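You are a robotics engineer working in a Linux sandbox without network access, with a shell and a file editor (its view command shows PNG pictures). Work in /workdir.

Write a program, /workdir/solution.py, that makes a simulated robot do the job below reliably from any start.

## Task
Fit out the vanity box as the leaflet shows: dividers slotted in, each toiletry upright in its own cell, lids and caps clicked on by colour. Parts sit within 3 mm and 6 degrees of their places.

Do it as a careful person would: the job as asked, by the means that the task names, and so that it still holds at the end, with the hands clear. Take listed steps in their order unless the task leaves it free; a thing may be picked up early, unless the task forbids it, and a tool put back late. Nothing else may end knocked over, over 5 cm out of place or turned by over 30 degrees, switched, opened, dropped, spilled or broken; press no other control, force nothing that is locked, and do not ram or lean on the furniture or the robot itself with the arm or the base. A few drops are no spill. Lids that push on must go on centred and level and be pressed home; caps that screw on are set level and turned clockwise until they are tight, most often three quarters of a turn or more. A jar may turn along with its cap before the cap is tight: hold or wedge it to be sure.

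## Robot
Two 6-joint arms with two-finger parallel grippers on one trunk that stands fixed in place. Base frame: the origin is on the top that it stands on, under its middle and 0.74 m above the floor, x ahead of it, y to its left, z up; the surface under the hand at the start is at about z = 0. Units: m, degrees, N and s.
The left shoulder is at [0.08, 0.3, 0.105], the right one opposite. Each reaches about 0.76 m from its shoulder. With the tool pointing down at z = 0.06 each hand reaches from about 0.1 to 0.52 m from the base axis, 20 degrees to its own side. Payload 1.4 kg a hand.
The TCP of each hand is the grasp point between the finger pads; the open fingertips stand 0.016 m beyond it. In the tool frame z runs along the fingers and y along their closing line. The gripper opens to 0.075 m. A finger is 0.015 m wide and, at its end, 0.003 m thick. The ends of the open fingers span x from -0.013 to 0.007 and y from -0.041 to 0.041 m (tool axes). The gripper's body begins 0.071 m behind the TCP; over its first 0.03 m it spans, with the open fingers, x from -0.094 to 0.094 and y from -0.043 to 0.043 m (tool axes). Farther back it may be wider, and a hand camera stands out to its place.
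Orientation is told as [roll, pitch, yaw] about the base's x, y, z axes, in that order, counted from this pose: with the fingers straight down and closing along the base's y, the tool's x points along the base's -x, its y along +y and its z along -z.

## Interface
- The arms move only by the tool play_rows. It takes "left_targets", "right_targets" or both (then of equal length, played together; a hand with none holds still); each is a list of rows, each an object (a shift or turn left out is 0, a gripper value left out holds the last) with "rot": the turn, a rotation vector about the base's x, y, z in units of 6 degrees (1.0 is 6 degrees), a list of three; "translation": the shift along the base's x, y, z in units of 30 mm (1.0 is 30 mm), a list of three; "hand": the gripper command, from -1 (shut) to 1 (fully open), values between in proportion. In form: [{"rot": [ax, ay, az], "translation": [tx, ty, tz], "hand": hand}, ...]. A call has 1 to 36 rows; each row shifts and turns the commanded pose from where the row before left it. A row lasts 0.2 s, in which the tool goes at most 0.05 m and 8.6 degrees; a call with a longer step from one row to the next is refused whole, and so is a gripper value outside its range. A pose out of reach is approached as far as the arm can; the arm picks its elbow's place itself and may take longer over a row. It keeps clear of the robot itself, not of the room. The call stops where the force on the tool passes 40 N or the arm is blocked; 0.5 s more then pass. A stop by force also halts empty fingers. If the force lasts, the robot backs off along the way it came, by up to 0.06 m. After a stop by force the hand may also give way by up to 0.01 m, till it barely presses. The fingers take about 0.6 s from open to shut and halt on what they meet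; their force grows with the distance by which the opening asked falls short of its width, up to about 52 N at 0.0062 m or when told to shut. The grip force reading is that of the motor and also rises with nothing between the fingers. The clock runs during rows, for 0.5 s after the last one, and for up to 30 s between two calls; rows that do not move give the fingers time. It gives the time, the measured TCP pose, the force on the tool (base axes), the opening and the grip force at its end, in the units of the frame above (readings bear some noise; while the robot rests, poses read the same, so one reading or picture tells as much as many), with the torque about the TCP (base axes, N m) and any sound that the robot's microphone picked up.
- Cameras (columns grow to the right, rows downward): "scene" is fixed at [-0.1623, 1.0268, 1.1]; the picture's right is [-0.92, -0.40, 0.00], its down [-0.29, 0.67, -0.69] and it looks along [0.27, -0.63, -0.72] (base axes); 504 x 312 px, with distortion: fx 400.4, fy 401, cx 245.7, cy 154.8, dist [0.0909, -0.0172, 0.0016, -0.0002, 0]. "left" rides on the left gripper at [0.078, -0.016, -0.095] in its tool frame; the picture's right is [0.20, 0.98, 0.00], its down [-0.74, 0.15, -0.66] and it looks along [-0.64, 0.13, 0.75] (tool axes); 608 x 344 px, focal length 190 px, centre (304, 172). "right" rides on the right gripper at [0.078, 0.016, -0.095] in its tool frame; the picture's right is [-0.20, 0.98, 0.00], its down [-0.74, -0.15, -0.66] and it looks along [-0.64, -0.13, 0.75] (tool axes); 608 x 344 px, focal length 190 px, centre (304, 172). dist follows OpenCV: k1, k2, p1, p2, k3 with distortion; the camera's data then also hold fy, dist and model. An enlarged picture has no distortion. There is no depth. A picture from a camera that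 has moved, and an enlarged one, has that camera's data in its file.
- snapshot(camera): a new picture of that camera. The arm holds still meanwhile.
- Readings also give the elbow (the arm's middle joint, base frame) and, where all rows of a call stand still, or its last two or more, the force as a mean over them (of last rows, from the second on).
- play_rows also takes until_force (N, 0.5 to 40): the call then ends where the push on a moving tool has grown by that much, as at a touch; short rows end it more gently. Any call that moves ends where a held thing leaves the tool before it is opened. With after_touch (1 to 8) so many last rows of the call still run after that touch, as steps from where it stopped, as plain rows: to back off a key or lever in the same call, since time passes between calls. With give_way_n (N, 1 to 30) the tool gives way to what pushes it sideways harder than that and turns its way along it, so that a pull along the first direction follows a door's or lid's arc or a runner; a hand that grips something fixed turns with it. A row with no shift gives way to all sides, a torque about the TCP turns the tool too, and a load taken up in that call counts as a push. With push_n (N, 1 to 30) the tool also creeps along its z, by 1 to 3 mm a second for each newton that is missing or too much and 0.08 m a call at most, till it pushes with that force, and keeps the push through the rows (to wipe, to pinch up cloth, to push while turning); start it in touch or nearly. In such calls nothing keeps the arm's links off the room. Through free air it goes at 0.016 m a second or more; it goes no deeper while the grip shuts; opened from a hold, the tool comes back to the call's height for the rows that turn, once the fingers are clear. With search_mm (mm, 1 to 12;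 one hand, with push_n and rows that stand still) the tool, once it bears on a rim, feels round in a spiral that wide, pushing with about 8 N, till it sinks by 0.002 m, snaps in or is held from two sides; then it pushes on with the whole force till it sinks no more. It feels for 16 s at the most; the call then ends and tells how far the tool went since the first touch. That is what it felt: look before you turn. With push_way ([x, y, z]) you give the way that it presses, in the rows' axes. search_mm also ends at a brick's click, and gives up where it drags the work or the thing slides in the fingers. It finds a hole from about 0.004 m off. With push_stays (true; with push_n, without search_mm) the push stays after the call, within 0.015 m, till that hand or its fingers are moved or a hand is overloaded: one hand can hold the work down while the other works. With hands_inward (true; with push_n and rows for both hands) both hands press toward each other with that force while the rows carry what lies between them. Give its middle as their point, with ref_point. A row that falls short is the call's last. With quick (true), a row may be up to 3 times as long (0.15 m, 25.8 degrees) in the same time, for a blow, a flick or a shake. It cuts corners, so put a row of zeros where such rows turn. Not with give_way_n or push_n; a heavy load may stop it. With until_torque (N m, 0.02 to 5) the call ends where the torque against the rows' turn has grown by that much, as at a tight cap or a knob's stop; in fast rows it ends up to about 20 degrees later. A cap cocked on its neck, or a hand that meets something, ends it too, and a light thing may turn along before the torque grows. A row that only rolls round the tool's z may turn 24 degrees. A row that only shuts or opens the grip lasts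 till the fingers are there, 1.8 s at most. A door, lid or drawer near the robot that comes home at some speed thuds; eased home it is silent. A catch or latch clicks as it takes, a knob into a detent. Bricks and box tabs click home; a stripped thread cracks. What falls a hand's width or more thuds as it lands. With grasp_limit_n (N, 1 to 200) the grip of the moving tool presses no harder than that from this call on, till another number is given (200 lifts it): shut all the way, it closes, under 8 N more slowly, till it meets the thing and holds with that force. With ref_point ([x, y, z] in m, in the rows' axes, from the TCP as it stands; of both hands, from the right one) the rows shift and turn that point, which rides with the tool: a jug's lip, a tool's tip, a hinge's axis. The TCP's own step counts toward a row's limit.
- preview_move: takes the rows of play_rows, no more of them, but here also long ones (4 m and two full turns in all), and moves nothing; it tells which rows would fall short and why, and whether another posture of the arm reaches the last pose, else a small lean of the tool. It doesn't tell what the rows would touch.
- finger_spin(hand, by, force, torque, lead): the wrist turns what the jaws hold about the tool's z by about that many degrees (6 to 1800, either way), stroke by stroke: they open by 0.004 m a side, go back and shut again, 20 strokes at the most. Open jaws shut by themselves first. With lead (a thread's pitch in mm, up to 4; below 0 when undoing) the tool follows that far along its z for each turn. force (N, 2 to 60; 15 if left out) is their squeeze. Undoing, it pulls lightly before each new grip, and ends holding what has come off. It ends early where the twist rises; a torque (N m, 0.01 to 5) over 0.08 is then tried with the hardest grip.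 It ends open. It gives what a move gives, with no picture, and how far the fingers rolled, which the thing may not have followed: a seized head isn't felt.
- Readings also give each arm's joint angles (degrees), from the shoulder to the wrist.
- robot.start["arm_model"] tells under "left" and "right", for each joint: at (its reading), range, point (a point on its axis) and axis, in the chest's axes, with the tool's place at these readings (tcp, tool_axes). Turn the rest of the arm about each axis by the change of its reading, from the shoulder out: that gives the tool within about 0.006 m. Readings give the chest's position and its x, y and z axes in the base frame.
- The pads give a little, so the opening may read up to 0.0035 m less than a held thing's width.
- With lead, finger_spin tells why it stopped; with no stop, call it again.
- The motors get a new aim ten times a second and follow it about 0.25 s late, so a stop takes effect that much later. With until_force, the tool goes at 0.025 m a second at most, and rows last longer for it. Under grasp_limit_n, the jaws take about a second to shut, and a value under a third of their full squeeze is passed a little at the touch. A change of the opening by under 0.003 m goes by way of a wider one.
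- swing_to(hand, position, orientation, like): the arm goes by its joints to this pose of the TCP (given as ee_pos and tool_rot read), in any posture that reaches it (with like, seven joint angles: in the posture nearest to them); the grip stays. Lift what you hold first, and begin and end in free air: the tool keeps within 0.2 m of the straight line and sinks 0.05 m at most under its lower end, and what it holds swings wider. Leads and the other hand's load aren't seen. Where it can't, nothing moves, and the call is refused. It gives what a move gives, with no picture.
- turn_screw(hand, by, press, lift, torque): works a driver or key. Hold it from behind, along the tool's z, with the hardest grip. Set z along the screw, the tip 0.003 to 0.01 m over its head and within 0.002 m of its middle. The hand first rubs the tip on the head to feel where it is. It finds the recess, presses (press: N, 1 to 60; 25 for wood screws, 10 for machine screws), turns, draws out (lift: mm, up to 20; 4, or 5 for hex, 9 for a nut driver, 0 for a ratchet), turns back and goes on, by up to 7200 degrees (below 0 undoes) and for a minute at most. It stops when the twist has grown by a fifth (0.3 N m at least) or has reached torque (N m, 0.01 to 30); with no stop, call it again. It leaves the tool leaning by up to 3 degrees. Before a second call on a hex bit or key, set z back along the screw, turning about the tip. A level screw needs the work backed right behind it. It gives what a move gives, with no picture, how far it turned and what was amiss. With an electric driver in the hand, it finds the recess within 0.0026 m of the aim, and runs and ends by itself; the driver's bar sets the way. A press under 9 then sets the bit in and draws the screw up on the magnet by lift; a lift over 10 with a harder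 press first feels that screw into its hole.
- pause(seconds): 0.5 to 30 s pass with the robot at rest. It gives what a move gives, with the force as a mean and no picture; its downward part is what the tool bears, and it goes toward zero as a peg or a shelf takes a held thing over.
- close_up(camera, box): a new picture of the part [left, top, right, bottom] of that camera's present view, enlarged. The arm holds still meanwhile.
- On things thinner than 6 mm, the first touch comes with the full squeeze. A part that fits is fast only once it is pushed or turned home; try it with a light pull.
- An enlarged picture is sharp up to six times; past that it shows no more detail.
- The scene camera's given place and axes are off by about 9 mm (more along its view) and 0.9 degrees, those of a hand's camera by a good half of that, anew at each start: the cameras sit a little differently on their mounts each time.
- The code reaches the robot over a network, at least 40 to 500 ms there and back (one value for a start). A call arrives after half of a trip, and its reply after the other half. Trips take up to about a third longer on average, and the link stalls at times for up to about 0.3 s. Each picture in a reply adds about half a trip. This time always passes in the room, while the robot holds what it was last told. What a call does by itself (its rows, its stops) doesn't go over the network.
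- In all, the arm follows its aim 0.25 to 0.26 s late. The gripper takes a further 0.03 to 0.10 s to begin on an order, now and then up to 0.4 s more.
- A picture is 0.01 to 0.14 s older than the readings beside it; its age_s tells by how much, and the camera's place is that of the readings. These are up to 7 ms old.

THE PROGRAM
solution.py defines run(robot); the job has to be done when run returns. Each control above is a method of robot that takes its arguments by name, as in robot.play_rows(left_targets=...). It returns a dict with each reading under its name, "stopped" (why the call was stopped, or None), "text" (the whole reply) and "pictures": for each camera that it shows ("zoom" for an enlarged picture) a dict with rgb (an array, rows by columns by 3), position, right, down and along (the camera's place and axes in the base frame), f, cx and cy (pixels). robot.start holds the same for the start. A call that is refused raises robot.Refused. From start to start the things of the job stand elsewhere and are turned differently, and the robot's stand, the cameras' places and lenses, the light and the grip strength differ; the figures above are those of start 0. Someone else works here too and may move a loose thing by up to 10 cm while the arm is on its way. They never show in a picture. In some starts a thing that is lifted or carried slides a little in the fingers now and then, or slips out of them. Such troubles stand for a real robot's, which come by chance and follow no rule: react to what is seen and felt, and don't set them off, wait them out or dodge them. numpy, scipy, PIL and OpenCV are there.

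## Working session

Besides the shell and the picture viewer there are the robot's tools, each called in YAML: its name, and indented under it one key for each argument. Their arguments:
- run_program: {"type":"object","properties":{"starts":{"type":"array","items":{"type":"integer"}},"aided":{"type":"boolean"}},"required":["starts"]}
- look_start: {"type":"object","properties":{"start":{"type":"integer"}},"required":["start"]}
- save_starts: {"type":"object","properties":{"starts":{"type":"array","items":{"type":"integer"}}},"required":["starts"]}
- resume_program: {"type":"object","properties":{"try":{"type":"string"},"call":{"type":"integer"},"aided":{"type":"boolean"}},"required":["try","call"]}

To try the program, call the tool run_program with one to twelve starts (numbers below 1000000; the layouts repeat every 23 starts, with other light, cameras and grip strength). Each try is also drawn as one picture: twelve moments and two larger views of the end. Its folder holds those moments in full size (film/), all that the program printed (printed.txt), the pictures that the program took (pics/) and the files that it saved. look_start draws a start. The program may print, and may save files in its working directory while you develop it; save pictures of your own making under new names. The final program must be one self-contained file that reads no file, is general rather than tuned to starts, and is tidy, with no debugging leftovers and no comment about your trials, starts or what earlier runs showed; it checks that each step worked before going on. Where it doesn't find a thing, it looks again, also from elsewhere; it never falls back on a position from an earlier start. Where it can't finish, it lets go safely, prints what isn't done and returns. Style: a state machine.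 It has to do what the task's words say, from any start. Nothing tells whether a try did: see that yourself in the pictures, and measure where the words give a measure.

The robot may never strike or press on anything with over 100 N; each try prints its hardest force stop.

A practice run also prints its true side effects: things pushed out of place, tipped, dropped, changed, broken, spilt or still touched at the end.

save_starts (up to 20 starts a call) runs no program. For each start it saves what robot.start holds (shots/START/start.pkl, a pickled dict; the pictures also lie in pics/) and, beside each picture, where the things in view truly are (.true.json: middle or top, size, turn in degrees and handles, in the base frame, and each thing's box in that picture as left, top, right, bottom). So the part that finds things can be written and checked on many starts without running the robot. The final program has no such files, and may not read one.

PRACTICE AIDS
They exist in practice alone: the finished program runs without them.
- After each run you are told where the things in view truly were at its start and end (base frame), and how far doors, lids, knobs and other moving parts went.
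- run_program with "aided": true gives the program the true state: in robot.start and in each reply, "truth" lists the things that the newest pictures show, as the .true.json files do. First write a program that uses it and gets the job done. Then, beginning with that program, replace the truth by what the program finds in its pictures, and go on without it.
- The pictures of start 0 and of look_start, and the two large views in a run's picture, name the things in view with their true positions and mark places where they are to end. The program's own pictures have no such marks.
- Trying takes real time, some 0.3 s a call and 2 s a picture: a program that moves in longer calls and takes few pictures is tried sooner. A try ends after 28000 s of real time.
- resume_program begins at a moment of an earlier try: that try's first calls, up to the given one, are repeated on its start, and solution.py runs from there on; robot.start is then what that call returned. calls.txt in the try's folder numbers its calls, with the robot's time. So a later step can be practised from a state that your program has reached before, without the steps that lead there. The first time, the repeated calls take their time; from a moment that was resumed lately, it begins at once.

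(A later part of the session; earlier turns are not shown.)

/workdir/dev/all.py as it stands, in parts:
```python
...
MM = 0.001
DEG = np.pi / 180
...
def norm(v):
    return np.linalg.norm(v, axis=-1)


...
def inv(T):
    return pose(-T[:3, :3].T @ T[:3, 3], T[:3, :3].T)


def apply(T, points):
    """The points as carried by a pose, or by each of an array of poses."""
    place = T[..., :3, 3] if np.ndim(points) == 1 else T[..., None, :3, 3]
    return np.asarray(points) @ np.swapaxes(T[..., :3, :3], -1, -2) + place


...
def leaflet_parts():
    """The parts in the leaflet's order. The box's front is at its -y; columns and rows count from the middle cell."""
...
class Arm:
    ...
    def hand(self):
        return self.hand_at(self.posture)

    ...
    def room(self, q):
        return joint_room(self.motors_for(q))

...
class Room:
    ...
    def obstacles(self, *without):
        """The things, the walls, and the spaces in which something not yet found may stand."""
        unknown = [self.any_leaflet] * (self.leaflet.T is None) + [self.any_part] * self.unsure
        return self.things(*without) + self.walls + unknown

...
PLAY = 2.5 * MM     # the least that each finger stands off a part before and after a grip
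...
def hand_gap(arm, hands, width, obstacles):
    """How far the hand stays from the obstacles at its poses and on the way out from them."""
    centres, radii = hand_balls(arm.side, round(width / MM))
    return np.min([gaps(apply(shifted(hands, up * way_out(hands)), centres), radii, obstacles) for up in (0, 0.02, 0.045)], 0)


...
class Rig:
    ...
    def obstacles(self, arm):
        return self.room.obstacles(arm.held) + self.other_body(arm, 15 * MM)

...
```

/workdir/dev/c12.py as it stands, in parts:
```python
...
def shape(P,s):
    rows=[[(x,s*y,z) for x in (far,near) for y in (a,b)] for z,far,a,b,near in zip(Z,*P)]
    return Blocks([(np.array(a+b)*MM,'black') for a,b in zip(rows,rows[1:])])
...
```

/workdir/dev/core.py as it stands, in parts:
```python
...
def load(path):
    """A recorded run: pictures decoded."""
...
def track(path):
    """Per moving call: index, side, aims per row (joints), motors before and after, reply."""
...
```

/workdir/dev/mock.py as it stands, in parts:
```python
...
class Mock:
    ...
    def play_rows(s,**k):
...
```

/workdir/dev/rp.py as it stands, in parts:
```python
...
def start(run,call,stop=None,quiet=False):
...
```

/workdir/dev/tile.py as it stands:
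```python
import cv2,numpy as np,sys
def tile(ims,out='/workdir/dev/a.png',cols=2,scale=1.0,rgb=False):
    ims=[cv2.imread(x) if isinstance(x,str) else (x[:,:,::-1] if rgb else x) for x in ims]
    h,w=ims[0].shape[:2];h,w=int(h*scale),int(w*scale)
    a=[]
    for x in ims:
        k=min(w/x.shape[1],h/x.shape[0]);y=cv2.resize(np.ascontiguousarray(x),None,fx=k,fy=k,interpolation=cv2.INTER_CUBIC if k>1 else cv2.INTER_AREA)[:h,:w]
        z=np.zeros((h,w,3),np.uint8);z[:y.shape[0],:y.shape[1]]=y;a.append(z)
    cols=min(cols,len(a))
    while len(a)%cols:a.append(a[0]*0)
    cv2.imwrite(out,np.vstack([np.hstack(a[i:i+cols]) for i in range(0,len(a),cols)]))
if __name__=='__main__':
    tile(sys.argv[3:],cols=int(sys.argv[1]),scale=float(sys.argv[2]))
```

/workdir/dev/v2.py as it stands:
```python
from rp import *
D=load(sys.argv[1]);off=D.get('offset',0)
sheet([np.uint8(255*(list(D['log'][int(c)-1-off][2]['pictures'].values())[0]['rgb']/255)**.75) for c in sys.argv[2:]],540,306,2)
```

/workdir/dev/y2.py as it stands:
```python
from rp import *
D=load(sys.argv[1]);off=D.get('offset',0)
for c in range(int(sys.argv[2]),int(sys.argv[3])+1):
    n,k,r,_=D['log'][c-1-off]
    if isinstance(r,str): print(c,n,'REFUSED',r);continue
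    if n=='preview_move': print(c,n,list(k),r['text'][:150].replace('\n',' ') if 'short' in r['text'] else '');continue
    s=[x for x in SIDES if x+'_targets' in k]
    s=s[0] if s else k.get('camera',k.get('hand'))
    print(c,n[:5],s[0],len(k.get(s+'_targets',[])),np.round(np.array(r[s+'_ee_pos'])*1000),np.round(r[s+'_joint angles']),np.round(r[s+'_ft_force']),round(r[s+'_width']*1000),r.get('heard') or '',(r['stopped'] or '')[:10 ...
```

View /workdir/dev/a.png

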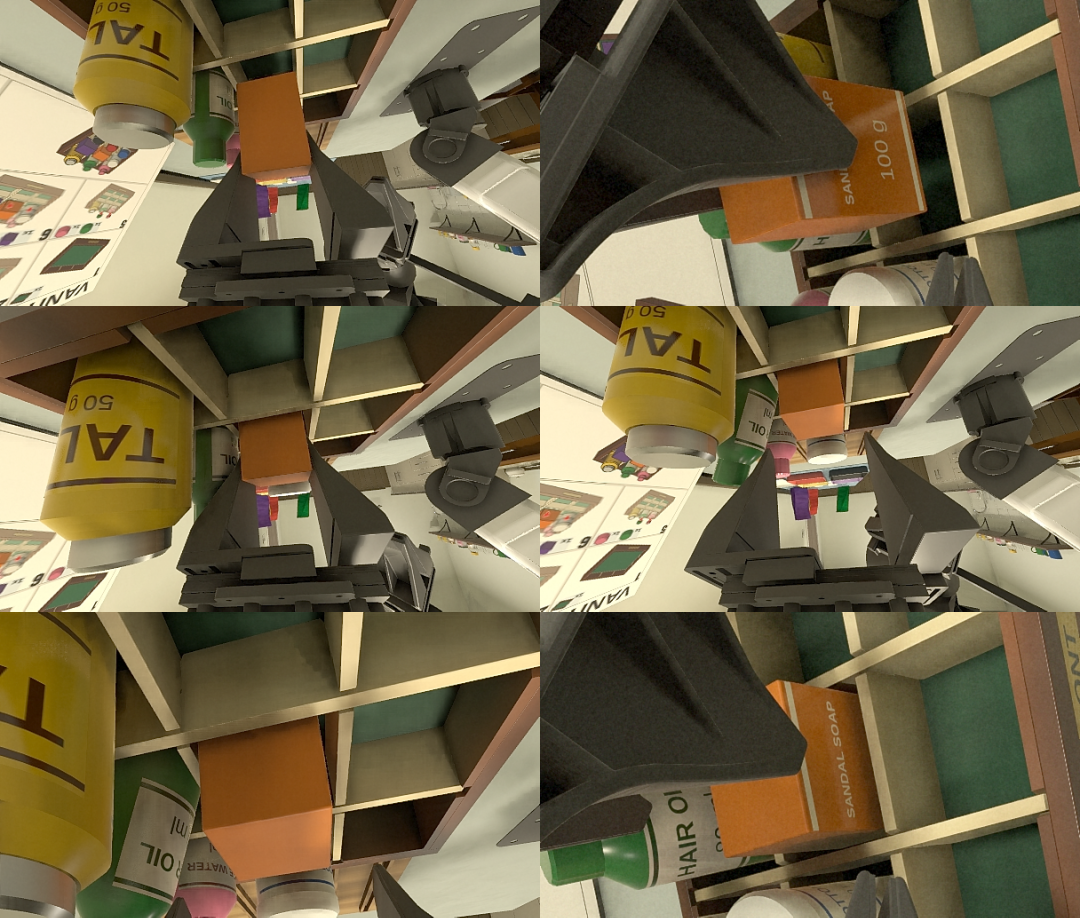

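```bash
cd /workdir/dev && sed -i "s/^    s=\[x for x in SIDES if x+'_targets' in k\]/    if 'left_ee_pos' not in r: print(c,n,k.get('camera'));continue\n&/" y2.py && python3 y2.py 031_start66 613 622; cat > y3.py <<'E'
from rp import *
job,state=start('031_start66',615)
arm=job.leg.arm;part=job.part;room=job.room
print(job.leg.width,arm.width)
others=room.obstacles(part,*room.boards)
for each in job.leg.width+2*np.r_[0,PLAY,4*MM,6*MM,9*MM]:
    print(round(each/MM),[(o.name,round(hand_gap(arm,arm.hand[None],each,[o])[0]/MM,1)) for o in others if hand_gap(arm,arm.hand[None],each,[o])[0]<0.02])
oil=[p for p in room.parts if 'oil bottle' in p.name][0]
print(apply(inv(room.box.T),oil.T[:3,3])/MM, oil.shape.profile)
print((inv(room.box.T)@arm.hand))
E
python3 y3.py
```

```text
613 play_ r 5 [289. 180.  77.] [ 62.  36.   0.  73.  36.  75. -26.] [0. 0. 1.] 43  
614 snapshot right
615 play_ r 1 [287. 180.  72.] [ 62.  36.   0.  74.  35.  75. -26.] [5. 5. 4.] 43  
616 play_ r 1 [290. 181.  73.] [ 62.  36.   0.  74.  34.  76. -26.] [-1. -2.  1.] 48  
617 preview_move ['right_targets'] 
618 play_ r 6 [291. 182. 115.] [ 62.  36.   0.  65.  43.  76. -26.] [ 5.  6. -1.] 48  
619 play_ r 1 [290. 182. 116.] [ 62.  36.   0.  65.  43.  76. -26.] [ 3.  3. -2.] 75  
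620 snapshot right
621 close_up right
622 close_up left
0.0431 0.0429
43 [('long divider', np.float64(1.5)), ('long divider', np.float64(2.3)), ('short divider', np.float64(16.9)), ('hair oil bottle', np.float64(4.3)), ('talc tin', np.float64(4.9))]
48 [('long divider', np.float64(1.0)), ('long divider', np.float64(0.7)), ('short divider', np.float64(16.9)), ('hair oil bottle', np.float64(2.2)), ('talc tin', np.float64(3.9))]
51 [('long divider', np.float64(1.0)), ('long divider', np.float64(0.7)), ('short divider', np.float64(16.9)), ('hair oil bottle', np.float64(0.8)), ('talc tin', np.float64(3.4))]
55 [('long divider', np.float64(1.0)), ('long divider', np.float64(0.7)), ('short divider', np.float64(16.9)), ('hair oil bottle', np.float64(-1.1)), ('talc tin', np.float64(2.9))]
61 [('long divider', np.float64(1.0)), ('long divider', np.float64(0.7)), ('short divider', np.float64(16.9)), ('hair oil bottle', np.float64(-3.9)), ('talc tin', np.float64(2.5))]
[-0.34  55.744  9.948] [(0, 0, 'green'), (20.0, 0, 'green'), (21.5, 1.5, 'green'), (21.5, 26.6, 'label'), (21.5, 65.8, 'green'), (21.5, 70, 'green'), (13.3, np.float64(83.0), 'green'), (13.3, np.float64(100.5), 'green'), (11.8, np.float64(102.0), 'green'), (0, np.float64(102.0), None)]
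[[ 0.822 -0.004 -0.57   0.006]
 [-0.    -1.     0.006  0.   ]
 [-0.57  -0.005 -0.822  0.062]
 [ 0.     0.     0.     1.   ]]
```

```bash
cd /workdir/dev && cat > y4.py <<'E'
from core import *
D=pickle.load(open('/workdir/runs/%s/log.pkl'%sys.argv[1],'rb'))
for i in range(int(sys.argv[2])-1,int(sys.argv[3])):
    n,k,r,_=D['log'][i]
    if isinstance(r,str) or not r.get('truth'): print(i+1,n);continue
    tr=r['truth'];tr=tr['things'] if isinstance(tr,dict) else tr
    print(i+1,n,[(t['name'][:10],t['centre'],t.get('tilt')) for t in tr if any(x in t['name'] for x in sys.argv[4:])])
E
python3 y4.py 031_start66 603 620 'oil' soap; python3 - <<'E'
import pickle
D=pickle.load(open('/workdir/runs/031_start66/log.pkl','rb'))
for i in (614,615): print(D['log'][i][1],D['log'][i][2]['text'][:900])
E
python3 v2.py 031_start66 603 614 620 622
```

```text
603 close_up [('hair oil b', [0.347, 0.173, 0.057], 0), ('sandal soa', [0.289, 0.169, 0.095], 1), ('hair oil c', [0.347, 0.173, 0.102], 0)]
604 preview_move [('hair oil b', [0.347, 0.173, 0.057], 0), ('sandal soa', [0.289, 0.169, 0.095], 1), ('hair oil c', [0.347, 0.173, 0.102], 0)]
605 play_rows [('hair oil b', [0.347, 0.173, 0.057], 0), ('sandal soa', [0.29, 0.172, 0.086], 1), ('hair oil c', [0.347, 0.173, 0.102], 0)]
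606 play_rows [('hair oil b', [0.347, 0.173, 0.057], 0), ('sandal soa', [0.289, 0.173, 0.08], 0), ('hair oil c', [0.347, 0.173, 0.102], 0)]
607 play_rows [('hair oil b', [0.347, 0.173, 0.057], 0), ('sandal soa', [0.288, 0.172, 0.079], 1), ('hair oil c', [0.347, 0.173, 0.102], 0)]
608 play_rows [('hair oil b', [0.347, 0.173, 0.057], 0), ('sandal soa', [0.289, 0.173, 0.082], 1), ('hair oil c', [0.347, 0.173, 0.102], 0)]
609 preview_move [('hair oil b', [0.347, 0.173, 0.057], 0), ('sandal soa', [0.289, 0.173, 0.082], 1), ('hair oil c', [0.347, 0.173, 0.102], 0)]
610 play_rows [('hair oil b', [0.347, 0.173, 0.057], 0), ('sandal soa', [0.291, 0.171, 0.072], 0), ('hair oil c', [0.347, 0.173, 0.102], 0)]
611 play_rows [('hair oil b', [0.347, 0.173, 0.057], 0), ('sandal soa', [0.291, 0.171, 0.069], 0), ('hair oil c', [0.347, 0.173, 0.102], 0)]
612 preview_move [('hair oil b', [0.347, 0.173, 0.057], 0), ('sandal soa', [0.291, 0.171, 0.069], 0), ('hair oil c', [0.347, 0.173, 0.102], 0)]
613 play_rows [('hair oil b', [0.347, 0.173, 0.057], 0), ('sandal soa', [0.293, 0.172, 0.049], 0), ('hair oil c', [0.347, 0.173, 0.102], 0)]
614 snapshot [('hair oil b', [0.347, 0.173, 0.057], 0), ('sandal soa', [0.293, 0.172, 0.049], 0), ('hair oil c', [0.347, 0.173, 0.102], 0)]
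615 play_rows [('hair oil b', [0.347, 0.173, 0.057], 0), ('sandal soa', [0.291, 0.171, 0.043], 0), ('hair oil c', [0.347, 0.173, 0.102], 0)]
616 play_rows [('hair oil b', [0.356, 0.175, 0.061], 20), ('sandal soa', [0.292, 0.171, 0.043], 0), ('hair oil c', [0.37, 0.178, 0.103], 20)]
617 preview_move [('hair oil b', [0.356, 0.175, 0.061], 20), ('sandal soa', [0.292, 0.171, 0.043], 0), ('hair oil c', [0.37, 0.178, 0.103], 20)]
618 play_rows [('hair oil b', [0.355, 0.176, 0.061], 19), ('sandal soa', [0.292, 0.171, 0.043], 0), ('hair oil c', [0.37, 0.179, 0.103], 19)]
619 play_rows [('hair oil b', [0.355, 0.176, 0.061], 19), ('sandal soa', [0.292, 0.171, 0.043], 0), ('hair oil c', [0.37, 0.179, 0.103], 19)]
620 snapshot [('hair oil b', [0.355, 0.176, 0.061], 19), ('sandal soa', [0.292, 0.171, 0.043], 0), ('hair oil c', [0.37, 0.179, 0.103], 19)]
{'right_targets': [{'translation': [-0.0653200461447919, -0.013961317346448492, -0.14679247854550345], 'rot': [-0.028205752972337603, 0.015121199591724437, 0.027816959651470265]}]} t: 833.5
left_ee_pos: [0.2011, 0.2352, 0.1527]
left_tool_rot: [-45.3, 18.8, 51.2]
left_ft_force: [0.8, 0.0, 0.7]
left_wrist_torque: [0.08, -0.02, 0.01]
left_width: 0.0031
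left_grip_force: 0.0
left_joint angles: [-35.8, -34.0, 0.0, 137.9, 78.6, 41.8, 22.2]
left_elbow: [-0.0431, 0.2249, 0.3239]
right_ee_pos: [0.2872, 0.1801, 0.0725]
right_tool_rot: [-4.6, -37.5, 94.2]
right_ft_force: [4.8, 5.3, 4.4]
right_wrist_torque: [-0.19, 0.13, 0.04]
right_width: 0.0429
right_grip_force: 22.4
right_joint angles: [62.1, 35.8, 0.0, 74.3, 34.7, 75.3, -25.8]
right_elbow: [0.142, -0.1459, 0.319]
right joints allow a turn about the tool's z of: [150.0, -90.0]
chest position: [0.0001, 0.0001, 0.1051]
chest axes: [[1.0, 0.0, 0.0], [0.0, 1.0, 0.0], [0.0, 0.0, 1.0]]
{'right_targets': [{'hand': 0.2826666666666666}]} t: 834.5
left_ee_pos: [0.2011, 0.2352, 0.1527]
left_tool_rot: [-45.3, 18.8, 51.2]
left_ft_force: [1.6, -0.1, 0.8]
left_mean force: [0.84, 0.76, 1.05]
left_wrist_torque: [0.08, -0.03, -0.04]
left_width: 0.0031
left_grip_force: 0.1
left_joint angles: [-35.8, -34.0, 0.0, 137.9, 78.6, 41.8, 22.2]
left_elbow: [-0.0431, 0.2249, 0.3239]
right_ee_pos: [0.2899, 0.181, 0.0732]
right_tool_rot: [-5.4, -37.7, 94.5]
right_ft_force: [-0.9, -1.8, 0.6]
right_mean force: [-0.94, -3.32, 0.54]
right_wrist_torque: [-0.05, 0.0, 0.01]
right_width: 0.0477
right_grip_force: 0.1
right_joint angles: [62.1, 35.9, 0.0, 74.2, 34.3, 75.7, -26.0]
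right_elbow: [0.142, -0.1459, 0.319]
right joints allow a turn about the tool's z of: [150.0, -90.0]
chest position: [0.0001, 0.0001, 0.1051]
chest axes: [[1.0, 0.0, 0.0], [0.0, 1.0, 0.0], [0.0, 0.0, 1.0]]
```

```bash
cd /workdir/dev && cat > y5.py <<'E'
"""Things that move while another part is being handled."""
from core import *
for path in sorted(sum([glob.glob('/workdir/runs/'+a) for a in sys.argv[1:]],[])):
    try: D=pickle.load(open(path+'/log.pkl','rb'))
    except Exception: continue
    S={c:pickle.loads(s) for c,s in D['states'].items()};names=[p.name for p in leaflet_parts()];off=D.get('offset',0)
    keys=sorted(S);last={};print(path[-11:])
    for i,(n,k,r,_) in enumerate(D['log']):
        if isinstance(r,str) or not r.get('truth'): continue
        tr=r['truth'];tr=tr['things'] if isinstance(tr,dict) else tr
        s=S[max(c for c in keys if c<=i+off)];cur=names[s['part']] if s['part'] is not None else ''
        for t in tr:
            if 'divider' in t['name'] or t['name'] not in names+['vanity box']: continue
            c=np.array(t['centre']);nm=t['name']
            if nm in last and nm.split()[0]!=(cur.split() or [''])[0] and norm(c-last[nm][0])>0.0016 and last[nm][2]==cur and not nm.endswith(('cap','lid')):
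                print('  ',last[nm][1],'->',i+1+off,s['state'],cur,'|',nm,((c-last[nm][0])*1000).round(),'tilt',t.get('tilt'),'open' if any('hand' in x for v in k.values() if isinstance(v,list) for x in v if isinstance(x,dict)) else '')
            last[nm]=(c,i+1+off,cur)
E
python3 y5.py '031*' '026*' '024*'
```

```text
024_start46
024_start47
024_start48
   96 -> 97 grasp long divider | hair oil bottle [-2.  0.  0.] tilt 0 open
   674 -> 675 check sandal soap carton | hair oil bottle [2. 0. 1.] tilt 3 open
   682 -> 683 approach henna carton | hair oil bottle [-2.  0. -1.] tilt 0 open
024_start49
024_start50
   590 -> 591 check sandal soap carton | hair oil bottle [5. 1. 2.] tilt 5 open
   596 -> 597 approach sandal soap carton | hair oil bottle [-5.  0. -2.] tilt 0 
024_start51
024_start52
024_start53
026_start54
026_start55
   207 -> 208 grasp short divider | hair oil bottle [-2.  0.  0.] tilt 0 open
   812 -> 813 check face clay pot | henna carton [3. 2. 1.] tilt 2 open
026_start56
   642 -> 643 approach henna carton | hair oil bottle [ 1. -2. -1.] tilt 0 open
026_start57
   259 -> 260 slot_in short divider | talc tin [-2.  1.  0.] tilt 46 
026_start58
   406 -> 407 stand_in talc tin | cotton bud tub [-2.  0. -1.] tilt 0 
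   410 -> 411 stand_in talc tin | cotton bud tub [-6. -2.  0.] tilt 0 
   484 -> 485 grasp rose water cap | sandal soap carton [3. 0. 0.] tilt 0 open
   484 -> 485 grasp rose water cap | henna carton [3. 0. 0.] tilt 8 open
   484 -> 485 grasp rose water cap | cold cream pot [ 2. -1.  0.] tilt 0 open
   484 -> 485 grasp rose water cap | face clay pot [3. 0. 0.] tilt 0 open
026_start59
026_start60
026_start61
031_start62
   167 -> 168 grasp long divider | rose water bottle [-2.  0.  0.] tilt 0 open
   916 -> 917 release face clay pot | henna carton [2. 0. 1.] tilt 3 open
   918 -> 919 release face clay pot | henna carton [-3. -1. -1.] tilt 0 
031_start63
031_start64
   273 -> 274 slot_in short divider | hair oil bottle [-3.  3. -1.] tilt 46 
031_start65
031_start66
   615 -> 616 release sandal soap carton | hair oil bottle [9. 2. 4.] tilt 20 open
   791 -> 792 approach face clay pot | henna carton [ 2. -1.  0.] tilt 0 open
   819 -> 820 release face clay pot | hair oil bottle [-13.  -6.  -4.] tilt 0 open
031_start67
   1078 -> 1079 grasp face clay lid | balm pot [-2. -1.  0.] tilt 3 
   1126 -> 1127 grasp face clay pot | balm pot [7. 0. 3.] tilt 14 
   1129 -> 1130 grasp face clay pot | balm pot [-8.  0. -3.] tilt 0 
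   1133 -> 1134 recover face clay pot | balm pot [-4.  0.  2.] tilt 7 
   1134 -> 1135 approach face clay pot | balm pot [ 4.  0. -2.] tilt 0 
031_start68
031_start69
```

```bash
cd /workdir && cat > solution.py <<'E'
def show(tag, r):
    tr = r['truth']; tr = tr['things'] if isinstance(tr, dict) else tr
    print(tag, r['t'], r['right_width'], r['right_ee_pos'], [(t['centre'], t['tilt']) for t in tr if t['name'] in ('hair oil bottle', 'sandal soap carton')])
def run(robot):
    show('start', robot.start)
    r = robot.play_rows(right_targets=[{'hand': 0.2826666666666666}])
    show('open', r)
E
cd dev; python3 y2.py 031_start67 955 1000 | cut -c1-220
```

```text
955 play_ r 1 [ 431. -237.   81.] [ 2. 24.  0. 85. 73. 89. 94.] [2. 1. 2.] 44  
956 play_ r 1 [ 430. -237.   81.] [ 2. 24.  0. 85. 73. 89. 93.] [-6.  1. -2.] 44  
957 play_ r 1 [ 431. -237.   81.] [ 2. 24.  0. 85. 73. 88. 93.] [2. 0. 3.] 44  
958 play_ r 1 [ 430. -237.   82.] [ 2. 24.  0. 85. 73. 88. 92.] [ 0. -0.  1.] 44  
959 play_ r 1 [ 430. -237.   80.] [ 2. 24.  0. 85. 73. 88. 92.] [0. 0. 2.] 44  
960 play_ r 1 [ 430. -238.   78.] [ 2. 25.  0. 85. 73. 88. 92.] [-0.  0.  1.] 44  
961 preview_move ['right_targets'] 
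962 play_ r 5 [ 430. -237.   73.] [ 3. 24.  0. 87. 71. 90. 93.] [ 5. -1.  2.] 44  
963 play_ r 3 [ 429. -238.   72.] [ 3. 24.  0. 87. 71. 91. 93.] [-1. -0.  9.] 44  
964 play_ r 3 [ 429. -238.   72.] [ 3. 24.  0. 87. 71. 91. 93.] [ 1. -0. 11.] 44  
965 play_ r 3 [ 429. -238.   72.] [ 3. 24.  0. 87. 71. 91. 93.] [-1. -1. 10.] 44  
966 play_ r 1 [ 429. -238.   72.] [ 3. 24.  0. 87. 71. 91. 93.] [ 1. -0. 11.] 44  
967 preview_move ['right_targets'] 
968 play_ r 5 [ 426. -240.   76.] [ 3. 25.  0. 86. 73. 92. 93.] [-3. -0. -1.] 44  
969 preview_move ['left_targets'] 
970 play_ l 18 [200. 295. 219.] [ -1. -42.   0. 111.  79.  88.   1.] [-0.  0. -0.] 4  
971 preview_move ['right_targets'] 
972 play_ r 34 [ 418. -248.  109.] [ 15.  21.   0.  83.  74.  89. -73.] [-7. -2. -2.] 44  
973 preview_move ['left_targets'] 
974 play_ l 15 [ 319. -100.  147.] [ 59.  18.   0.  84.  47. 109.  85.] [-2.  4. -2.] 4  
975 close_up right
976 close_up right
977 close_up left
978 close_up left
979 preview_move ['right_targets'] 
980 play_ r 9 [ 422. -247.   80.] [ 15.  23.   0.  86.  70.  90. -73.] [4. 0. 8.] 44  
981 play_ r 1 [ 421. -248.   79.] [ 15.  20.   0.  91.  65.  90. -75.] [7. 2. 2.] 44  
982 play_ r 1 [ 419. -246.   78.] [ 15.  17.   0.  96.  61.  89. -76.] [5. 2. 2.] 44  
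983 play_ r 1 [ 419. -248.   76.] [ 14.  14.   0. 100.  57.  88. -77.] [6. 2. 3.] 44  
984 play_ r 1 [ 418. -248.   75.] [ 14.  11.   0. 105.  52.  87. -79.] [8. 3. 2.] 44  
985 play_ r 1 [ 416. -249.   74.] [ 13.   8.   0. 109.  48.  85. -81.] [6. 1. 1.] 44  
986 play_ r 1 [ 415. -249.   72.] [ 12.   5.   0. 113.  44.  84. -83.] [5. 2. 2.] 44  
987 close_up right
988 close_up right
989 close_up left
990 close_up left
991 play_ r 1 [ 416. -252.   70.] [ 11.   2.   0. 117.  40.  82. -88.] [4. 3. 2.] 44  
992 play_ r 1 [ 416. -251.   69.] [ 11.   2.   0. 118.  38.  82. -86.] [0. 2. 8.] 44  
993 play_ r 1 [ 417. -251.   69.] [ 10.  -0.   0. 122.  34.  81. -88.] [1. 1. 3.] 44  
994 play_ r 1 [ 418. -252.   69.] [ 10.  -2.   0. 125.  30.  80. -89.] [4. 2. 4.] 44  
995 play_ r 1 [ 419. -252.   69.] [ 10.  -4.   0. 128.  26.  79. -89.] [5. 2. 3.] 44  
996 play_ r 1 [ 420. -252.   69.] [  9.  -6.   0. 131.  21.  78. -88.] [2. 0. 6.] 44  
997 play_ r 1 [ 419. -252.   69.] [  9.  -8.   0. 135.  16.  78. -85.] [-1. -1.  8.] 44  
998 play_ r 1 [ 419. -253.   69.] [  9. -10.   0. 138.  10.  78. -84.] [-7. -2. 17.] 44  
999 preview_move ['right_targets'] 
1000 play_ r 23 [ 420. -249.   79.] [ 15.  20.   0.  91.  68.  90. -83.] [-6. -0. 10.] 44  
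```

resume_program:
  try: "031_start66"
  call: 615
  aided: true

```text
start 66: the program ran to its end; ended at 834 s after 1 calls; force stops 0; side effects: none; picture: runs/032_start66/film.png
truly, at the start (base frame, m): vanity box middle [0.291, 0.172, 0.023], turned -90.0 degrees; long divider middle [0.213, 0.435, 0.025], turned -90.0 degrees; short divider middle [0.313, 0.435, 0.025], turned -90.0 degrees; long divider middle [0.263, 0.435, 0.025], turned -90.0 degrees; short divider middle [0.363, 0.435, 0.025], turned -90.0 degrees; rose water bottle middle [0.589, 0.496, 0.042], turned -163.0 degrees; hair oil bottle middle [0.145, 0.528, 0.047], turned -15.0 degrees; talc tin middle [0.478, 0.095, 0.051], turned 171.0 degrees; cotton bud tub middle [0.1, 0.111, 0.04], turned 94.0 degrees; sandal soap carton middle [0.445, -0.272, 0.041], turned 148.0 degrees; henna carton middle [0.305, -0.065, 0.046], turned -20.0 degrees; cold cream pot middle [0.489, -0.191, 0.036], turned -48.0 degrees; balm pot middle [0.252, -0.335, 0.028], turned -79.0 degrees; face clay pot middle [0.34, -0.173, 0.036], turned 43.0 degrees; rose water cap middle [0.267, -0.256, 0.018], turned 54.0 degrees; hair oil cap middle [0.262, -0.18, 0.018], turned 109.0 degrees
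truly, at the end (base frame, m): vanity box middle [0.29, 0.172, 0.023], turned -90.0 degrees; long divider middle [0.318, 0.172, 0.027], turned 90.0 degrees; short divider middle [0.29, 0.203, 0.027], turned -180.0 degrees; long divider middle [0.262, 0.172, 0.027], turned 90.0 degrees; short divider middle [0.29, 0.14, 0.027], turned -180.0 degrees; rose water bottle middle [0.347, 0.236, 0.052], turned -62.0 degrees; hair oil bottle middle [0.356, 0.175, 0.061], turned -99.0 degrees; talc tin middle [0.348, 0.109, 0.061], turned 173.0 degrees; cotton bud tub middle [0.29, 0.234, 0.05], turned 162.0 degrees; sandal soap carton middle [0.292, 0.171, 0.043], turned -90.0 degrees; henna carton middle [0.305, -0.065, 0.046], turned -20.0 degrees; balm pot middle [0.252, -0.335, 0.028], turned -79.0 degrees; face clay pot middle [0.34, -0.173, 0.036], turned 43.0 degrees; hair oil cap middle [0.37, 0.178, 0.103], turned 31.0 degrees; cold cream lid middle [0.098, -0.041, 0.007], turned 87.0 degrees; balm lid middle [0.141, -0.107, 0.007], turned 91.0 degrees
start 833.5 0.0429 [0.2869, 0.1803, 0.0724] [([0.347, 0.173, 0.057], 0), ([0.291, 0.171, 0.043], 0)]
open 834.5 0.0477 [0.2898, 0.1812, 0.0732] [([0.356, 0.175, 0.061], 20), ([0.292, 0.171, 0.043], 0)]
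```

```bash
cd /workdir && awk -F'[][]' '$2>=925 && $2<=1005' runs/031_start67/say.txt | cut -c1-220; python3 - <<'E'
import pickle
D=pickle.load(open('/workdir/runs/031_start67/log.pkl','rb'))
for i in (964,): print(D['log'][i][1],D['log'][i][2]['text'][:1500])
E
cat > solution.py <<'E'
def show(tag, r):
    tr = r['truth']; tr = tr['things'] if isinstance(tr, dict) else tr
    print(tag, r['t'], r['right_width'], r['right_ee_pos'], [(t['centre'], t['tilt']) for t in tr if t['name'] in ('hair oil bottle', 'sandal soap carton')])
def run(robot):
    show('start', robot.start)
    r = robot.play_rows(right_targets=[{'hand': -1}], grasp_limit_n=200)
    show('tight', r)
    r = robot.play_rows(right_targets=[{'hand': 0.2826666666666666}])
    show('open', r)
E
```

```text
[928] recognise ['0.77/1015/0.88/t1', '0.61/1112/1.00/t179', '0.61/1108/1.00/t180', '0.78/1008/0.96/t1', '0.77/1018/0.97/t1', '0.84/1008/0.88/t0', '0.66/1102/1.02/t180', '0.65/1100/1.01/t180', '0.84/1005/0.96/t0', '0.83/
[928] off plan [-0.8  1.9  2.9 -0.2 -0.1  0. ]
[928] == grasp t=1320
[934] grasp miss [ 0.3 -0.4  0.   0.4  0.2  0.2] opening 63
[935] width -1.1
[937] == carry t=1331
[939] == put_on t=1336
[942] register 0.69/2124 [ 0.5  0.6  0.5 -0.2  0.2  0. ]
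[944] register 0.84/1316 [ 3.2  1.8 -0.2  0.2 -0.1  0.2]
[945] held ['0.73/1280', '0.78/1863'] [-1.3 -0.  -1.8  0.7 -0.1  0. ]
[948] line up 14 [ 0.1 -0.3 -0.2  0.1  0.1 -0.2]
[949] register 0.70/2221 [-1.2 -0.4  0.6  0.2 -0.4 -0. ]
[951] register 0.83/1304 [ 4.3  2.2  0.9 -0.   0.3  0.2]
[952] held ['0.80/1030', '0.55/914'] [ 0.2 -0.1 -0.   0.1  0.2 -0. ]
[952] held ['0.79/1012', '0.54/912'] [ 0.2 -0.1 -0.1  0.2  0.3  0. ]
[952] held ['0.79/1038', '0.54/908'] [ 0.2 -0.1 -0.   0.1  0.3 -0. ]
[952] held ['0.79/1035', '0.53/909'] [ 0.2 -0.1 -0.   0.2  0.3 -0. ]
[952] held ['0.79/1022', '0.53/919'] [ 0.2 -0.1 -0.   0.2  0.3  0. ]
[952] host [ 0.6  0.9  0.7  0.4 -0.4 -0. ]
[958] line up 10 [-0.   0.1 -0.4  2.1  0.6  0.6]
[960] line up 6 [-0.1 -0.2  0.3  2.1  0.9  0.3]
[962] seated 1.5 [-0.2  0.5  1.5  0.1  0.2  0. ]
[963] press 5 [-0.4 -1.   0.3 -0.2  0.3 -0. ] [-1.1, -0.3, 9.1] False
[964] press 9 [-0.5 -0.6 -0.  -0.3  0.3 -0. ] [1.0, -0.5, 10.8] False
[965] SHORT  row 1 (row 1: the arm would meet the other arm; short by 0.004 m and 1.0 degrees)
[965] TROUBLE the robot did not get there
[965] == recover t=1364
[968] == resume t=1367
[968] == replan t=1367
[968] == carry t=1367
[972] == put_on t=1380
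[975] register 0.86/3118 [ 0.3  2.   0.7 -0.2  0.1 -0.3]
[977] register 0.83/2407 [ 3.7 -0.1  1.6 -0.1  0.7  0.3]
[978] held ['0.65/1475', '0.59/2117'] [ 0.   0.1 -0.2 -0.4 -0.1  0.1]
[986] line up 14 [ -3.7  -2.8  -7.9  10.2 -19.9   7.9]
[987] register 0.78/2913 [ 0.7  0.9 -0.6  0.   0.4  0.5]
[989] register 0.82/2408 [ 3.9  0.2  0.7 -0.1  0.3 -0.1]
[990] held ['0.56/895', '0.64/412'] [ 0.2  0.1 -0.6  0.1 -0.2  0. ]
[990] host [-0.3 -0.7  0.   0.6 -0.1 -0. ]
[998] line up 10 [  1.8  -3.4   2.2  19.6 -40.7   1. ]
[1002] line up 6 [-0.1 -1.7 -0.6  5.8 -9.2  5. ]
[1004] seated 5.3 [ 2.6 -0.6  5.3  2.6 -5.   0.2]
{'right_targets': [{'translation': [-0.038765026003090286, -0.032814812045253716, -0.10423483496059446], 'rot': [-0.0567635710396978, 0.0765599165867836, 0.00253550519185764]}, {'translation': [-0.039730256405105344, -0.032902762739080625, -0.10357835113505298], 'rot': [-0.05673659825352362, 0.07654510283518665, 0.0029739402370326474]}, {'translation': [-0.04068621704006459, -0.03298927442199062, -0.10291262731685902], 'rot': [-0.05670594434944396, 0.07653050525165815, 0.0034122395452805057]}]} t: 1363.7
left_ee_pos: [0.3523, -0.1681, 0.1673]
left_tool_rot: [-37.4, -38.7, 43.2]
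left_ft_force: [-1.3, 5.3, -1.2]
left_wrist_torque: [0.05, 0.04, -0.11]
left_width: 0.0037
left_grip_force: 0.0
left_joint angles: [66.3, 36.8, 0.0, 57.0, 53.0, 132.2, 82.9]
left_elbow: [0.132, 0.1369, 0.3159]
right_ee_pos: [0.4293, -0.2377, 0.0719]
right_tool_rot: [-2.0, -1.0, -89.7]
right_ft_force: [-1.0, -1.3, 10.2]
right_wrist_torque: [-0.03, 0.08, -0.02]
right_width: 0.0439
right_grip_force: 52.6
right_joint angles: [3.2, 24.3, 0.0, 87.0, 70.8, 90.9, 92.9]
right_elbow: [0.1881, -0.2929, 0.346]
right hand out of reach, approached as far as the arm can: row 1 (row 1: the arm would meet the other arm; short by 0.004 m and 1.0 degrees)
right joints allow a turn about the tool's z of: [20.0, 0.0]
chest position: [0.0, -0.0002, 0.105]
chest axes: [[1.0, 0.0, 0.0002], [0.0, 1.0, -0.0001], [-0.0002, 0.0001, 1.0]]
```

resume_program:
  try: "031_start66"
  call: 615
  aided: true

```text
start 66: the program ran to its end; ended at 836 s after 2 calls; force stops 0; side effects: vanity oil is still touched; picture: runs/033_start66/film.png
truly, at the start (base frame, m): vanity box middle [0.291, 0.172, 0.023], turned -90.0 degrees; long divider middle [0.213, 0.435, 0.025], turned -90.0 degrees; short divider middle [0.313, 0.435, 0.025], turned -90.0 degrees; long divider middle [0.263, 0.435, 0.025], turned -90.0 degrees; short divider middle [0.363, 0.435, 0.025], turned -90.0 degrees; rose water bottle middle [0.589, 0.496, 0.042], turned -163.0 degrees; hair oil bottle middle [0.145, 0.528, 0.047], turned -15.0 degrees; talc tin middle [0.478, 0.095, 0.051], turned 171.0 degrees; cotton bud tub middle [0.1, 0.111, 0.04], turned 94.0 degrees; sandal soap carton middle [0.445, -0.272, 0.041], turned 148.0 degrees; henna carton middle [0.305, -0.065, 0.046],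 turned -20.0 degrees; cold cream pot middle [0.489, -0.191, 0.036], turned -48.0 degrees; balm pot middle [0.252, -0.335, 0.028], turned -79.0 degrees; face clay pot middle [0.34, -0.173, 0.036], turned 43.0 degrees; rose water cap middle [0.267, -0.256, 0.018], turned 54.0 degrees; hair oil cap middle [0.262, -0.18, 0.018], turned 109.0 degrees
truly, at the end (base frame, m): vanity box middle [0.29, 0.172, 0.023], turned -90.0 degrees; long divider middle [0.318, 0.172, 0.027], turned 90.0 degrees; short divider middle [0.29, 0.203, 0.027], turned -180.0 degrees; long divider middle [0.262, 0.172, 0.027], turned 90.0 degrees; short divider middle [0.29, 0.14, 0.027], turned -180.0 degrees; rose water bottle middle [0.347, 0.236, 0.052], turned -62.0 degrees; hair oil bottle middle [0.346, 0.176, 0.059], turned -107.0 degrees; talc tin middle [0.348, 0.109, 0.061], turned 173.0 degrees; cotton bud tub middle [0.29, 0.234, 0.05], turned 162.0 degrees; sandal soap carton middle [0.291, 0.171, 0.043], turned -90.0 degrees; henna carton middle [0.305, -0.065, 0.046], turned -20.0 degrees; balm pot middle [0.252, -0.335, 0.028], turned -79.0 degrees; face clay pot middle [0.34, -0.173, 0.036], turned 43.0 degrees; rose water cap middle [0.347, 0.236, 0.092], turned 73.0 degrees; cold cream lid middle [0.098, -0.041, 0.007], turned 87.0 degrees; balm lid middle [0.141, -0.107, 0.007], turned 91.0 degrees
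start 833.5 0.0429 [0.2869, 0.1803, 0.0724] [([0.347, 0.173, 0.057], 0), ([0.291, 0.171, 0.043], 0)]
tight 834.8 0.0425 [0.2868, 0.1804, 0.0721] [([0.347, 0.173, 0.057], 0), ([0.291, 0.171, 0.043], 0)]
open 835.7 0.0484 [0.2889, 0.1814, 0.0734] [([0.346, 0.176, 0.059], 5), ([0.291, 0.171, 0.043], 0)]
```

```bash
cd /workdir && ls -R runs/032_start66 | head -40; cat runs/032_start66/calls.txt | tail -3
```

```text
runs/032_start66:
calls.txt
film
film.png
printed.txt
solution.py

runs/032_start66/film:
00_0s.png
01_26s.png
02_58s.png
03_103s.png
04_136s.png
05_171s.png
06_250s.png
07_311s.png
08_387s.png
09_534s.png
10_695s.png
11_834s.png
614 832.2 s snapshot
615 833.5 s play_rows
616 834.5 s play_rows
```

```bash
cd /workdir/dev && cat > y6.py <<'E'
from core import *
for c,side,A,m0,m1,rep in track(sys.argv[1]):
    if int(sys.argv[2])<=c<=int(sys.argv[3]) and side==sys.argv[4]:
        print(c,'aim',(A[-1]/DEG).round(1),'lead',((A[-1]-m1)/DEG).round(1),'step',((A[-1]-A[0])/DEG).round(1),'moved',((m1-m0)/DEG).round(1))
E
python3 y6.py 031_start67 960 1004 right; grep drift ../runs/031_start67/say.txt | tail -60 | head -30
```

```text
960 aim [ 1.7 26.3 84.8 72.7 88.2 91.3] lead [-0.4  1.5 -0.6  0.3 -0.3 -0.6] step [-0.   0.4  0.   0.   0.  -0.2] moved [-0.1  0.4 -0.1  0.1  0.  -0.4]
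962 aim [ 3.2 24.  86.9 70.4 91.2 93. ] lead [-0.  -0.3 -0.1 -0.3  0.7  0. ] step [ 1.5 -2.4  2.1 -2.3  2.9  1.7] moved [ 1.1 -0.6  1.7 -1.7  2.   1. ]
963 aim [ 2.9 26.8 88.2 70.1 92.5 92.7] lead [-0.2  2.5  1.  -0.5  1.7 -0.2] step [-0.3  2.8  1.3 -0.3  1.3 -0.3] moved [-0.1  0.1  0.1 -0.1  0.3 -0.1]
964 aim [ 2.9 27.8 88.9 69.9 93.4 92.8] lead [-0.3  3.5  1.7 -0.7  2.5 -0.2] step [ 0.   1.   0.7 -0.3  0.9  0.1] moved [ 0.1 -0.   0.1 -0.   0.1  0.1]
965 aim [ 2.9 28.8 89.6 69.6 94.4 92.8] lead [-0.3  4.5  2.4 -1.   3.5 -0.1] step [ 0.   1.   0.7 -0.3  0.9  0.1] moved [0. 0. 0. 0. 0. 0.]
966 aim [ 3.2 24.3 87.2 70.6 90.9 93. ] lead [0. 0. 0. 0. 0. 0.] step [0. 0. 0. 0. 0. 0.] moved [0. 0. 0. 0. 0. 0.]
968 aim [ 3.2 23.1 82.7 75.5 90.9 93. ] lead [ 0.  -1.7 -3.   2.4 -0.7  0.1] step [-0.  -1.2 -4.5  4.9 -0.  -0. ] moved [-0.   0.4 -1.6  2.5  0.7 -0.1]
972 aim [ 16.1  28.7  66.5  87.7  90.  -72.3] lead [  1.4   8.  -17.   13.5   0.8   0.9] step [  12.8    5.7  -16.1   12.2   -0.9 -165.3] moved [  11.4   -4.    -2.1    1.3   -2.7 -166.2]
980 aim [ 16.5  30.6  73.6  81.3  91.9 -71.3] lead [  1.4   7.1 -13.1  11.5   1.5   1.7] step [ 0.5  1.9  7.  -6.4  1.9  1. ] moved [ 0.5  2.7  3.2 -4.4  1.1  0.3]
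981 aim [ 16.5  25.5  77.9  77.4  91.5 -73.5] lead [  1.5   5.6 -13.8  12.4   1.4   1.5] step [-0.  -5.1  4.4 -3.9 -0.4 -2.1] moved [-0.2 -3.6  5.1 -4.8 -0.2 -1.9]
982 aim [ 16.   22.   82.9  72.9  89.3 -74.6] lead [  1.3   5.1 -13.1  12.1   0.5   1.2] step [-0.4 -3.5  4.9 -4.5 -2.2 -1.2] moved [-0.2 -3.   4.3 -4.2 -1.3 -0.9]
983 aim [ 15.7  18.7  87.5  68.6  88.8 -76.1] lead [  1.4   4.7 -12.8  12.    0.7   1.3] step [-0.4 -3.3  4.6 -4.3 -0.5 -1.5] moved [-0.5 -2.9  4.3 -4.2 -0.7 -1.6]
984 aim [ 15.3  15.3  92.3  64.1  87.8 -77.7] lead [  1.8   4.4 -12.4  12.    1.2   1.3] step [-0.4 -3.4  4.8 -4.6 -1.  -1.6] moved [-0.8 -3.1  4.5 -4.6 -1.5 -1.6]
985 aim [ 14.7  11.9  97.1  59.3  86.5 -79.2] lead [  1.8   4.2 -12.1  11.7   1.3   1.3] step [-0.6 -3.4  4.8 -4.7 -1.3 -1.5] moved [-0.6 -3.2  4.5 -4.5 -1.4 -1.5]
986 aim [ 14.1   8.6 101.8  54.7  85.3 -81.5] lead [  1.9   3.5 -11.4  11.2   1.5   1.1] step [-0.6 -3.3  4.7 -4.6 -1.2 -2.3] moved [-0.7 -2.6  4.  -4.1 -1.4 -2. ]
991 aim [ 13.4   6.2 106.4  50.2  85.4 -86.3] lead [  2.2   3.6 -10.9  10.8   3.    1.3] step [-0.7 -2.4  4.6 -4.5  0.1 -4.8] moved [-1.  -2.5  4.1 -4.1 -1.4 -5. ]
992 aim [ 13.    6.1 109.   46.6  84.5 -83.6] lead [ 2.   4.  -9.4  9.   2.6  2.1] step [-0.4 -0.1  2.5 -3.6 -0.9  2.7] moved [-0.2 -0.5  1.  -1.8 -0.5  1.9]
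993 aim [ 12.8   2.9 111.9  43.7  83.8 -87.1] lead [  2.2   3.2 -10.3  10.6   2.8   1. ] step [-0.3 -3.2  2.9 -2.9 -0.6 -3.5] moved [-0.4 -2.4  3.8 -4.5 -0.9 -2.5]
994 aim [ 12.5   1.  114.9  40.6  83.1 -87.9] lead [ 2.4  2.8 -9.8 10.8  3.   1. ] step [-0.3 -1.9  3.  -3.1 -0.7 -0.7] moved [-0.5 -1.6  2.5 -3.3 -0.9 -0.7]
995 aim [ 12.2  -0.7 117.6  37.6  82.4 -86.7] lead [  2.6   3.  -10.1  11.8   3.4   2.1] step [-0.3 -1.6  2.7 -3.  -0.7  1.2] moved [-0.5 -1.8  3.1 -4.1 -1.1  0.1]
996 aim [ 11.6  -2.6 121.5  33.   81.3 -85.8] lead [ 2.6  2.8 -9.5 12.1  3.3  2.1] step [-0.6 -2.   3.9 -4.6 -1.1  0.9] moved [-0.6 -1.7  3.3 -4.9 -1.1  0.8]
997 aim [ 11.5  -4.5 125.7  27.7  81.3 -83.7] lead [ 2.6  3.1 -9.2 12.4  3.4  1.7] step [-0.  -1.8  4.2 -5.3  0.   2.1] moved [-0.  -2.2  3.8 -5.6 -0.   2.6]
998 aim [ 11.5  -5.4 130.2  21.6  81.4 -82.1] lead [ 2.7  3.9 -8.2 11.6  3.5  1.4] step [-0.  -1.   4.5 -6.1  0.1  1.6] moved [-0.2 -1.8  3.6 -5.4 -0.1  1.8]
1000 aim [ 16.4  29.4  79.3  78.4  91.4 -81.2] lead [  1.6   8.9 -11.8  11.1   1.7   1.7] step [  4.9  34.8 -50.9  56.8  10.    0.9] moved [  6.1  29.8 -47.4  57.4  11.9   0.5]
1001 aim [ 15.7  24.9  85.3  72.8  89.3 -86.4] lead [  1.6   7.4 -10.    9.6   1.2   1. ] step [-0.7 -4.4  6.1 -5.7 -2.1 -5.1] moved [-0.7 -2.9  4.2 -4.2 -1.6 -4.4]
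1002 aim [ 15.1  21.8  89.7  68.5  88.1 -88. ] lead [ 1.8  7.3 -9.9 10.   1.5  1.3] step [-0.6 -3.1  4.4 -4.2 -1.2 -1.6] moved [-0.8 -3.   4.4 -4.6 -1.6 -1.9]
1004 aim [ 16.4  28.9  81.3  76.8  91.8 -86.3] lead [  1.7   9.1 -11.1  11.7   2.5   2.1] step [ 1.3  7.1 -8.4  8.2  3.6  1.6] moved [ 1.4  5.3 -7.3  6.5  2.7  0.8]
      drift r [-1.8  2.3  0.3 -0.1 -0.2  0. ]  z-1.0 q3 136
      drift r [-1.5  0.9 -1.4  0.2 -0.1 -0.1] balm lid z1.0 q3 133
      drift r [-3.7  3.3 -1.   0.5 -0.2  0.1] balm lid z-1.0 q3 99
      drift l [-0.9 -1.  -8.5  1.3  0.2  0.2]  z-1.0 q3 79
      drift r [-2.8  0.9 -0.9  0.3 -0.  -0.2] balm lid z-1.0 q3 102
      drift r [-2.5  1.7  1.6  0.2 -0.2 -0. ] balm lid z-1.0 q3 105
      drift r [-1.   1.8 -0.7  0.2 -0.1 -0. ]  z1.0 q3 97
      drift l [ 0.2 -1.3 -5.5  1.   0.   0.4]  z-1.0 q3 111
      drift r [-2.1  2.6 -0.5  0.3  0.1 -0.3]  z-1.0 q3 114
      drift r [-1.9  2.1  0.3  0.3  0.1 -0.3]  z-1.0 q3 122
      drift r [-1.6  1.5  1.   0.3 -0.  -0.2] face clay lid z1.0 q3 119
      drift r [-2.   3.3 -0.6  0.3  0.   0.2] face clay lid z-1.0 q3 75
      drift l [-1.1 -1.3 -7.4  1.   0.4  0.2]  z-1.0 q3 57
      drift r [-1.9  1.5 -0.9  0.   0.1 -0. ] face clay lid z-1.0 q3 85
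      drift r [-1.7  2.4  1.   0.3 -0.2 -0.1] face clay lid z-1.0 q3 87
      drift r [ -2.9  -1.  -15.9  -0.4   1.3   0. ] face clay lid z1.0 q3 86
      drift l [-0.8  0.  -5.8  1.2 -0.3  0.1]  z-1.0 q3 111
      drift r [-10.   -7.3 -28.9   2.2  -3.2   0.1] face clay lid z-1.0 q3 84
      drift l [-1.1 -0.8 -7.4  1.1  0.4 -0.3]  z-1.0 q3 84
      drift r [ -7.   -6.5 -21.4   2.4  -4.2   0.2] face clay lid z-1.0 q3 87
      drift r [-3.1 -6.2 -1.5  3.3 -6.8 -0. ] face clay lid z1.0 q3 91
      drift r [ 2.1 -2.8  2.4  4.4 -8.   0.2] face clay lid z-1.0 q3 92
      drift r [ 2.6 -1.4 -7.5  4.4 -7.4  1.2] face clay lid z1.0 q3 93
      drift r [ 3.5 -1.8  0.3  3.9 -8.2  0.2] face clay lid z1.0 q3 92
      drift r [ -7.5  -7.8 -27.6   2.2  -3.7  -0.3]  z1.0 q3 101
      drift r [ -8.8  -7.6 -29.4   2.3  -3.6  -0.1]  z1.0 q3 107
      drift l [-1.2  0.2 -5.5  1.2 -0.1  0.1]  z-1.0 q3 111
      drift r [ -7.6  -8.4 -29.8  -4.4   1.    0.2]  z-1.0 q3 64
      drift r [ -7.7  -8.4 -18.2  -3.7   0.2  -0. ]  z-1.0 q3 73
      drift r [-11.2  -6.7  -4.2  -3.    0.3  -0. ]  z-1.0 q3 74
```

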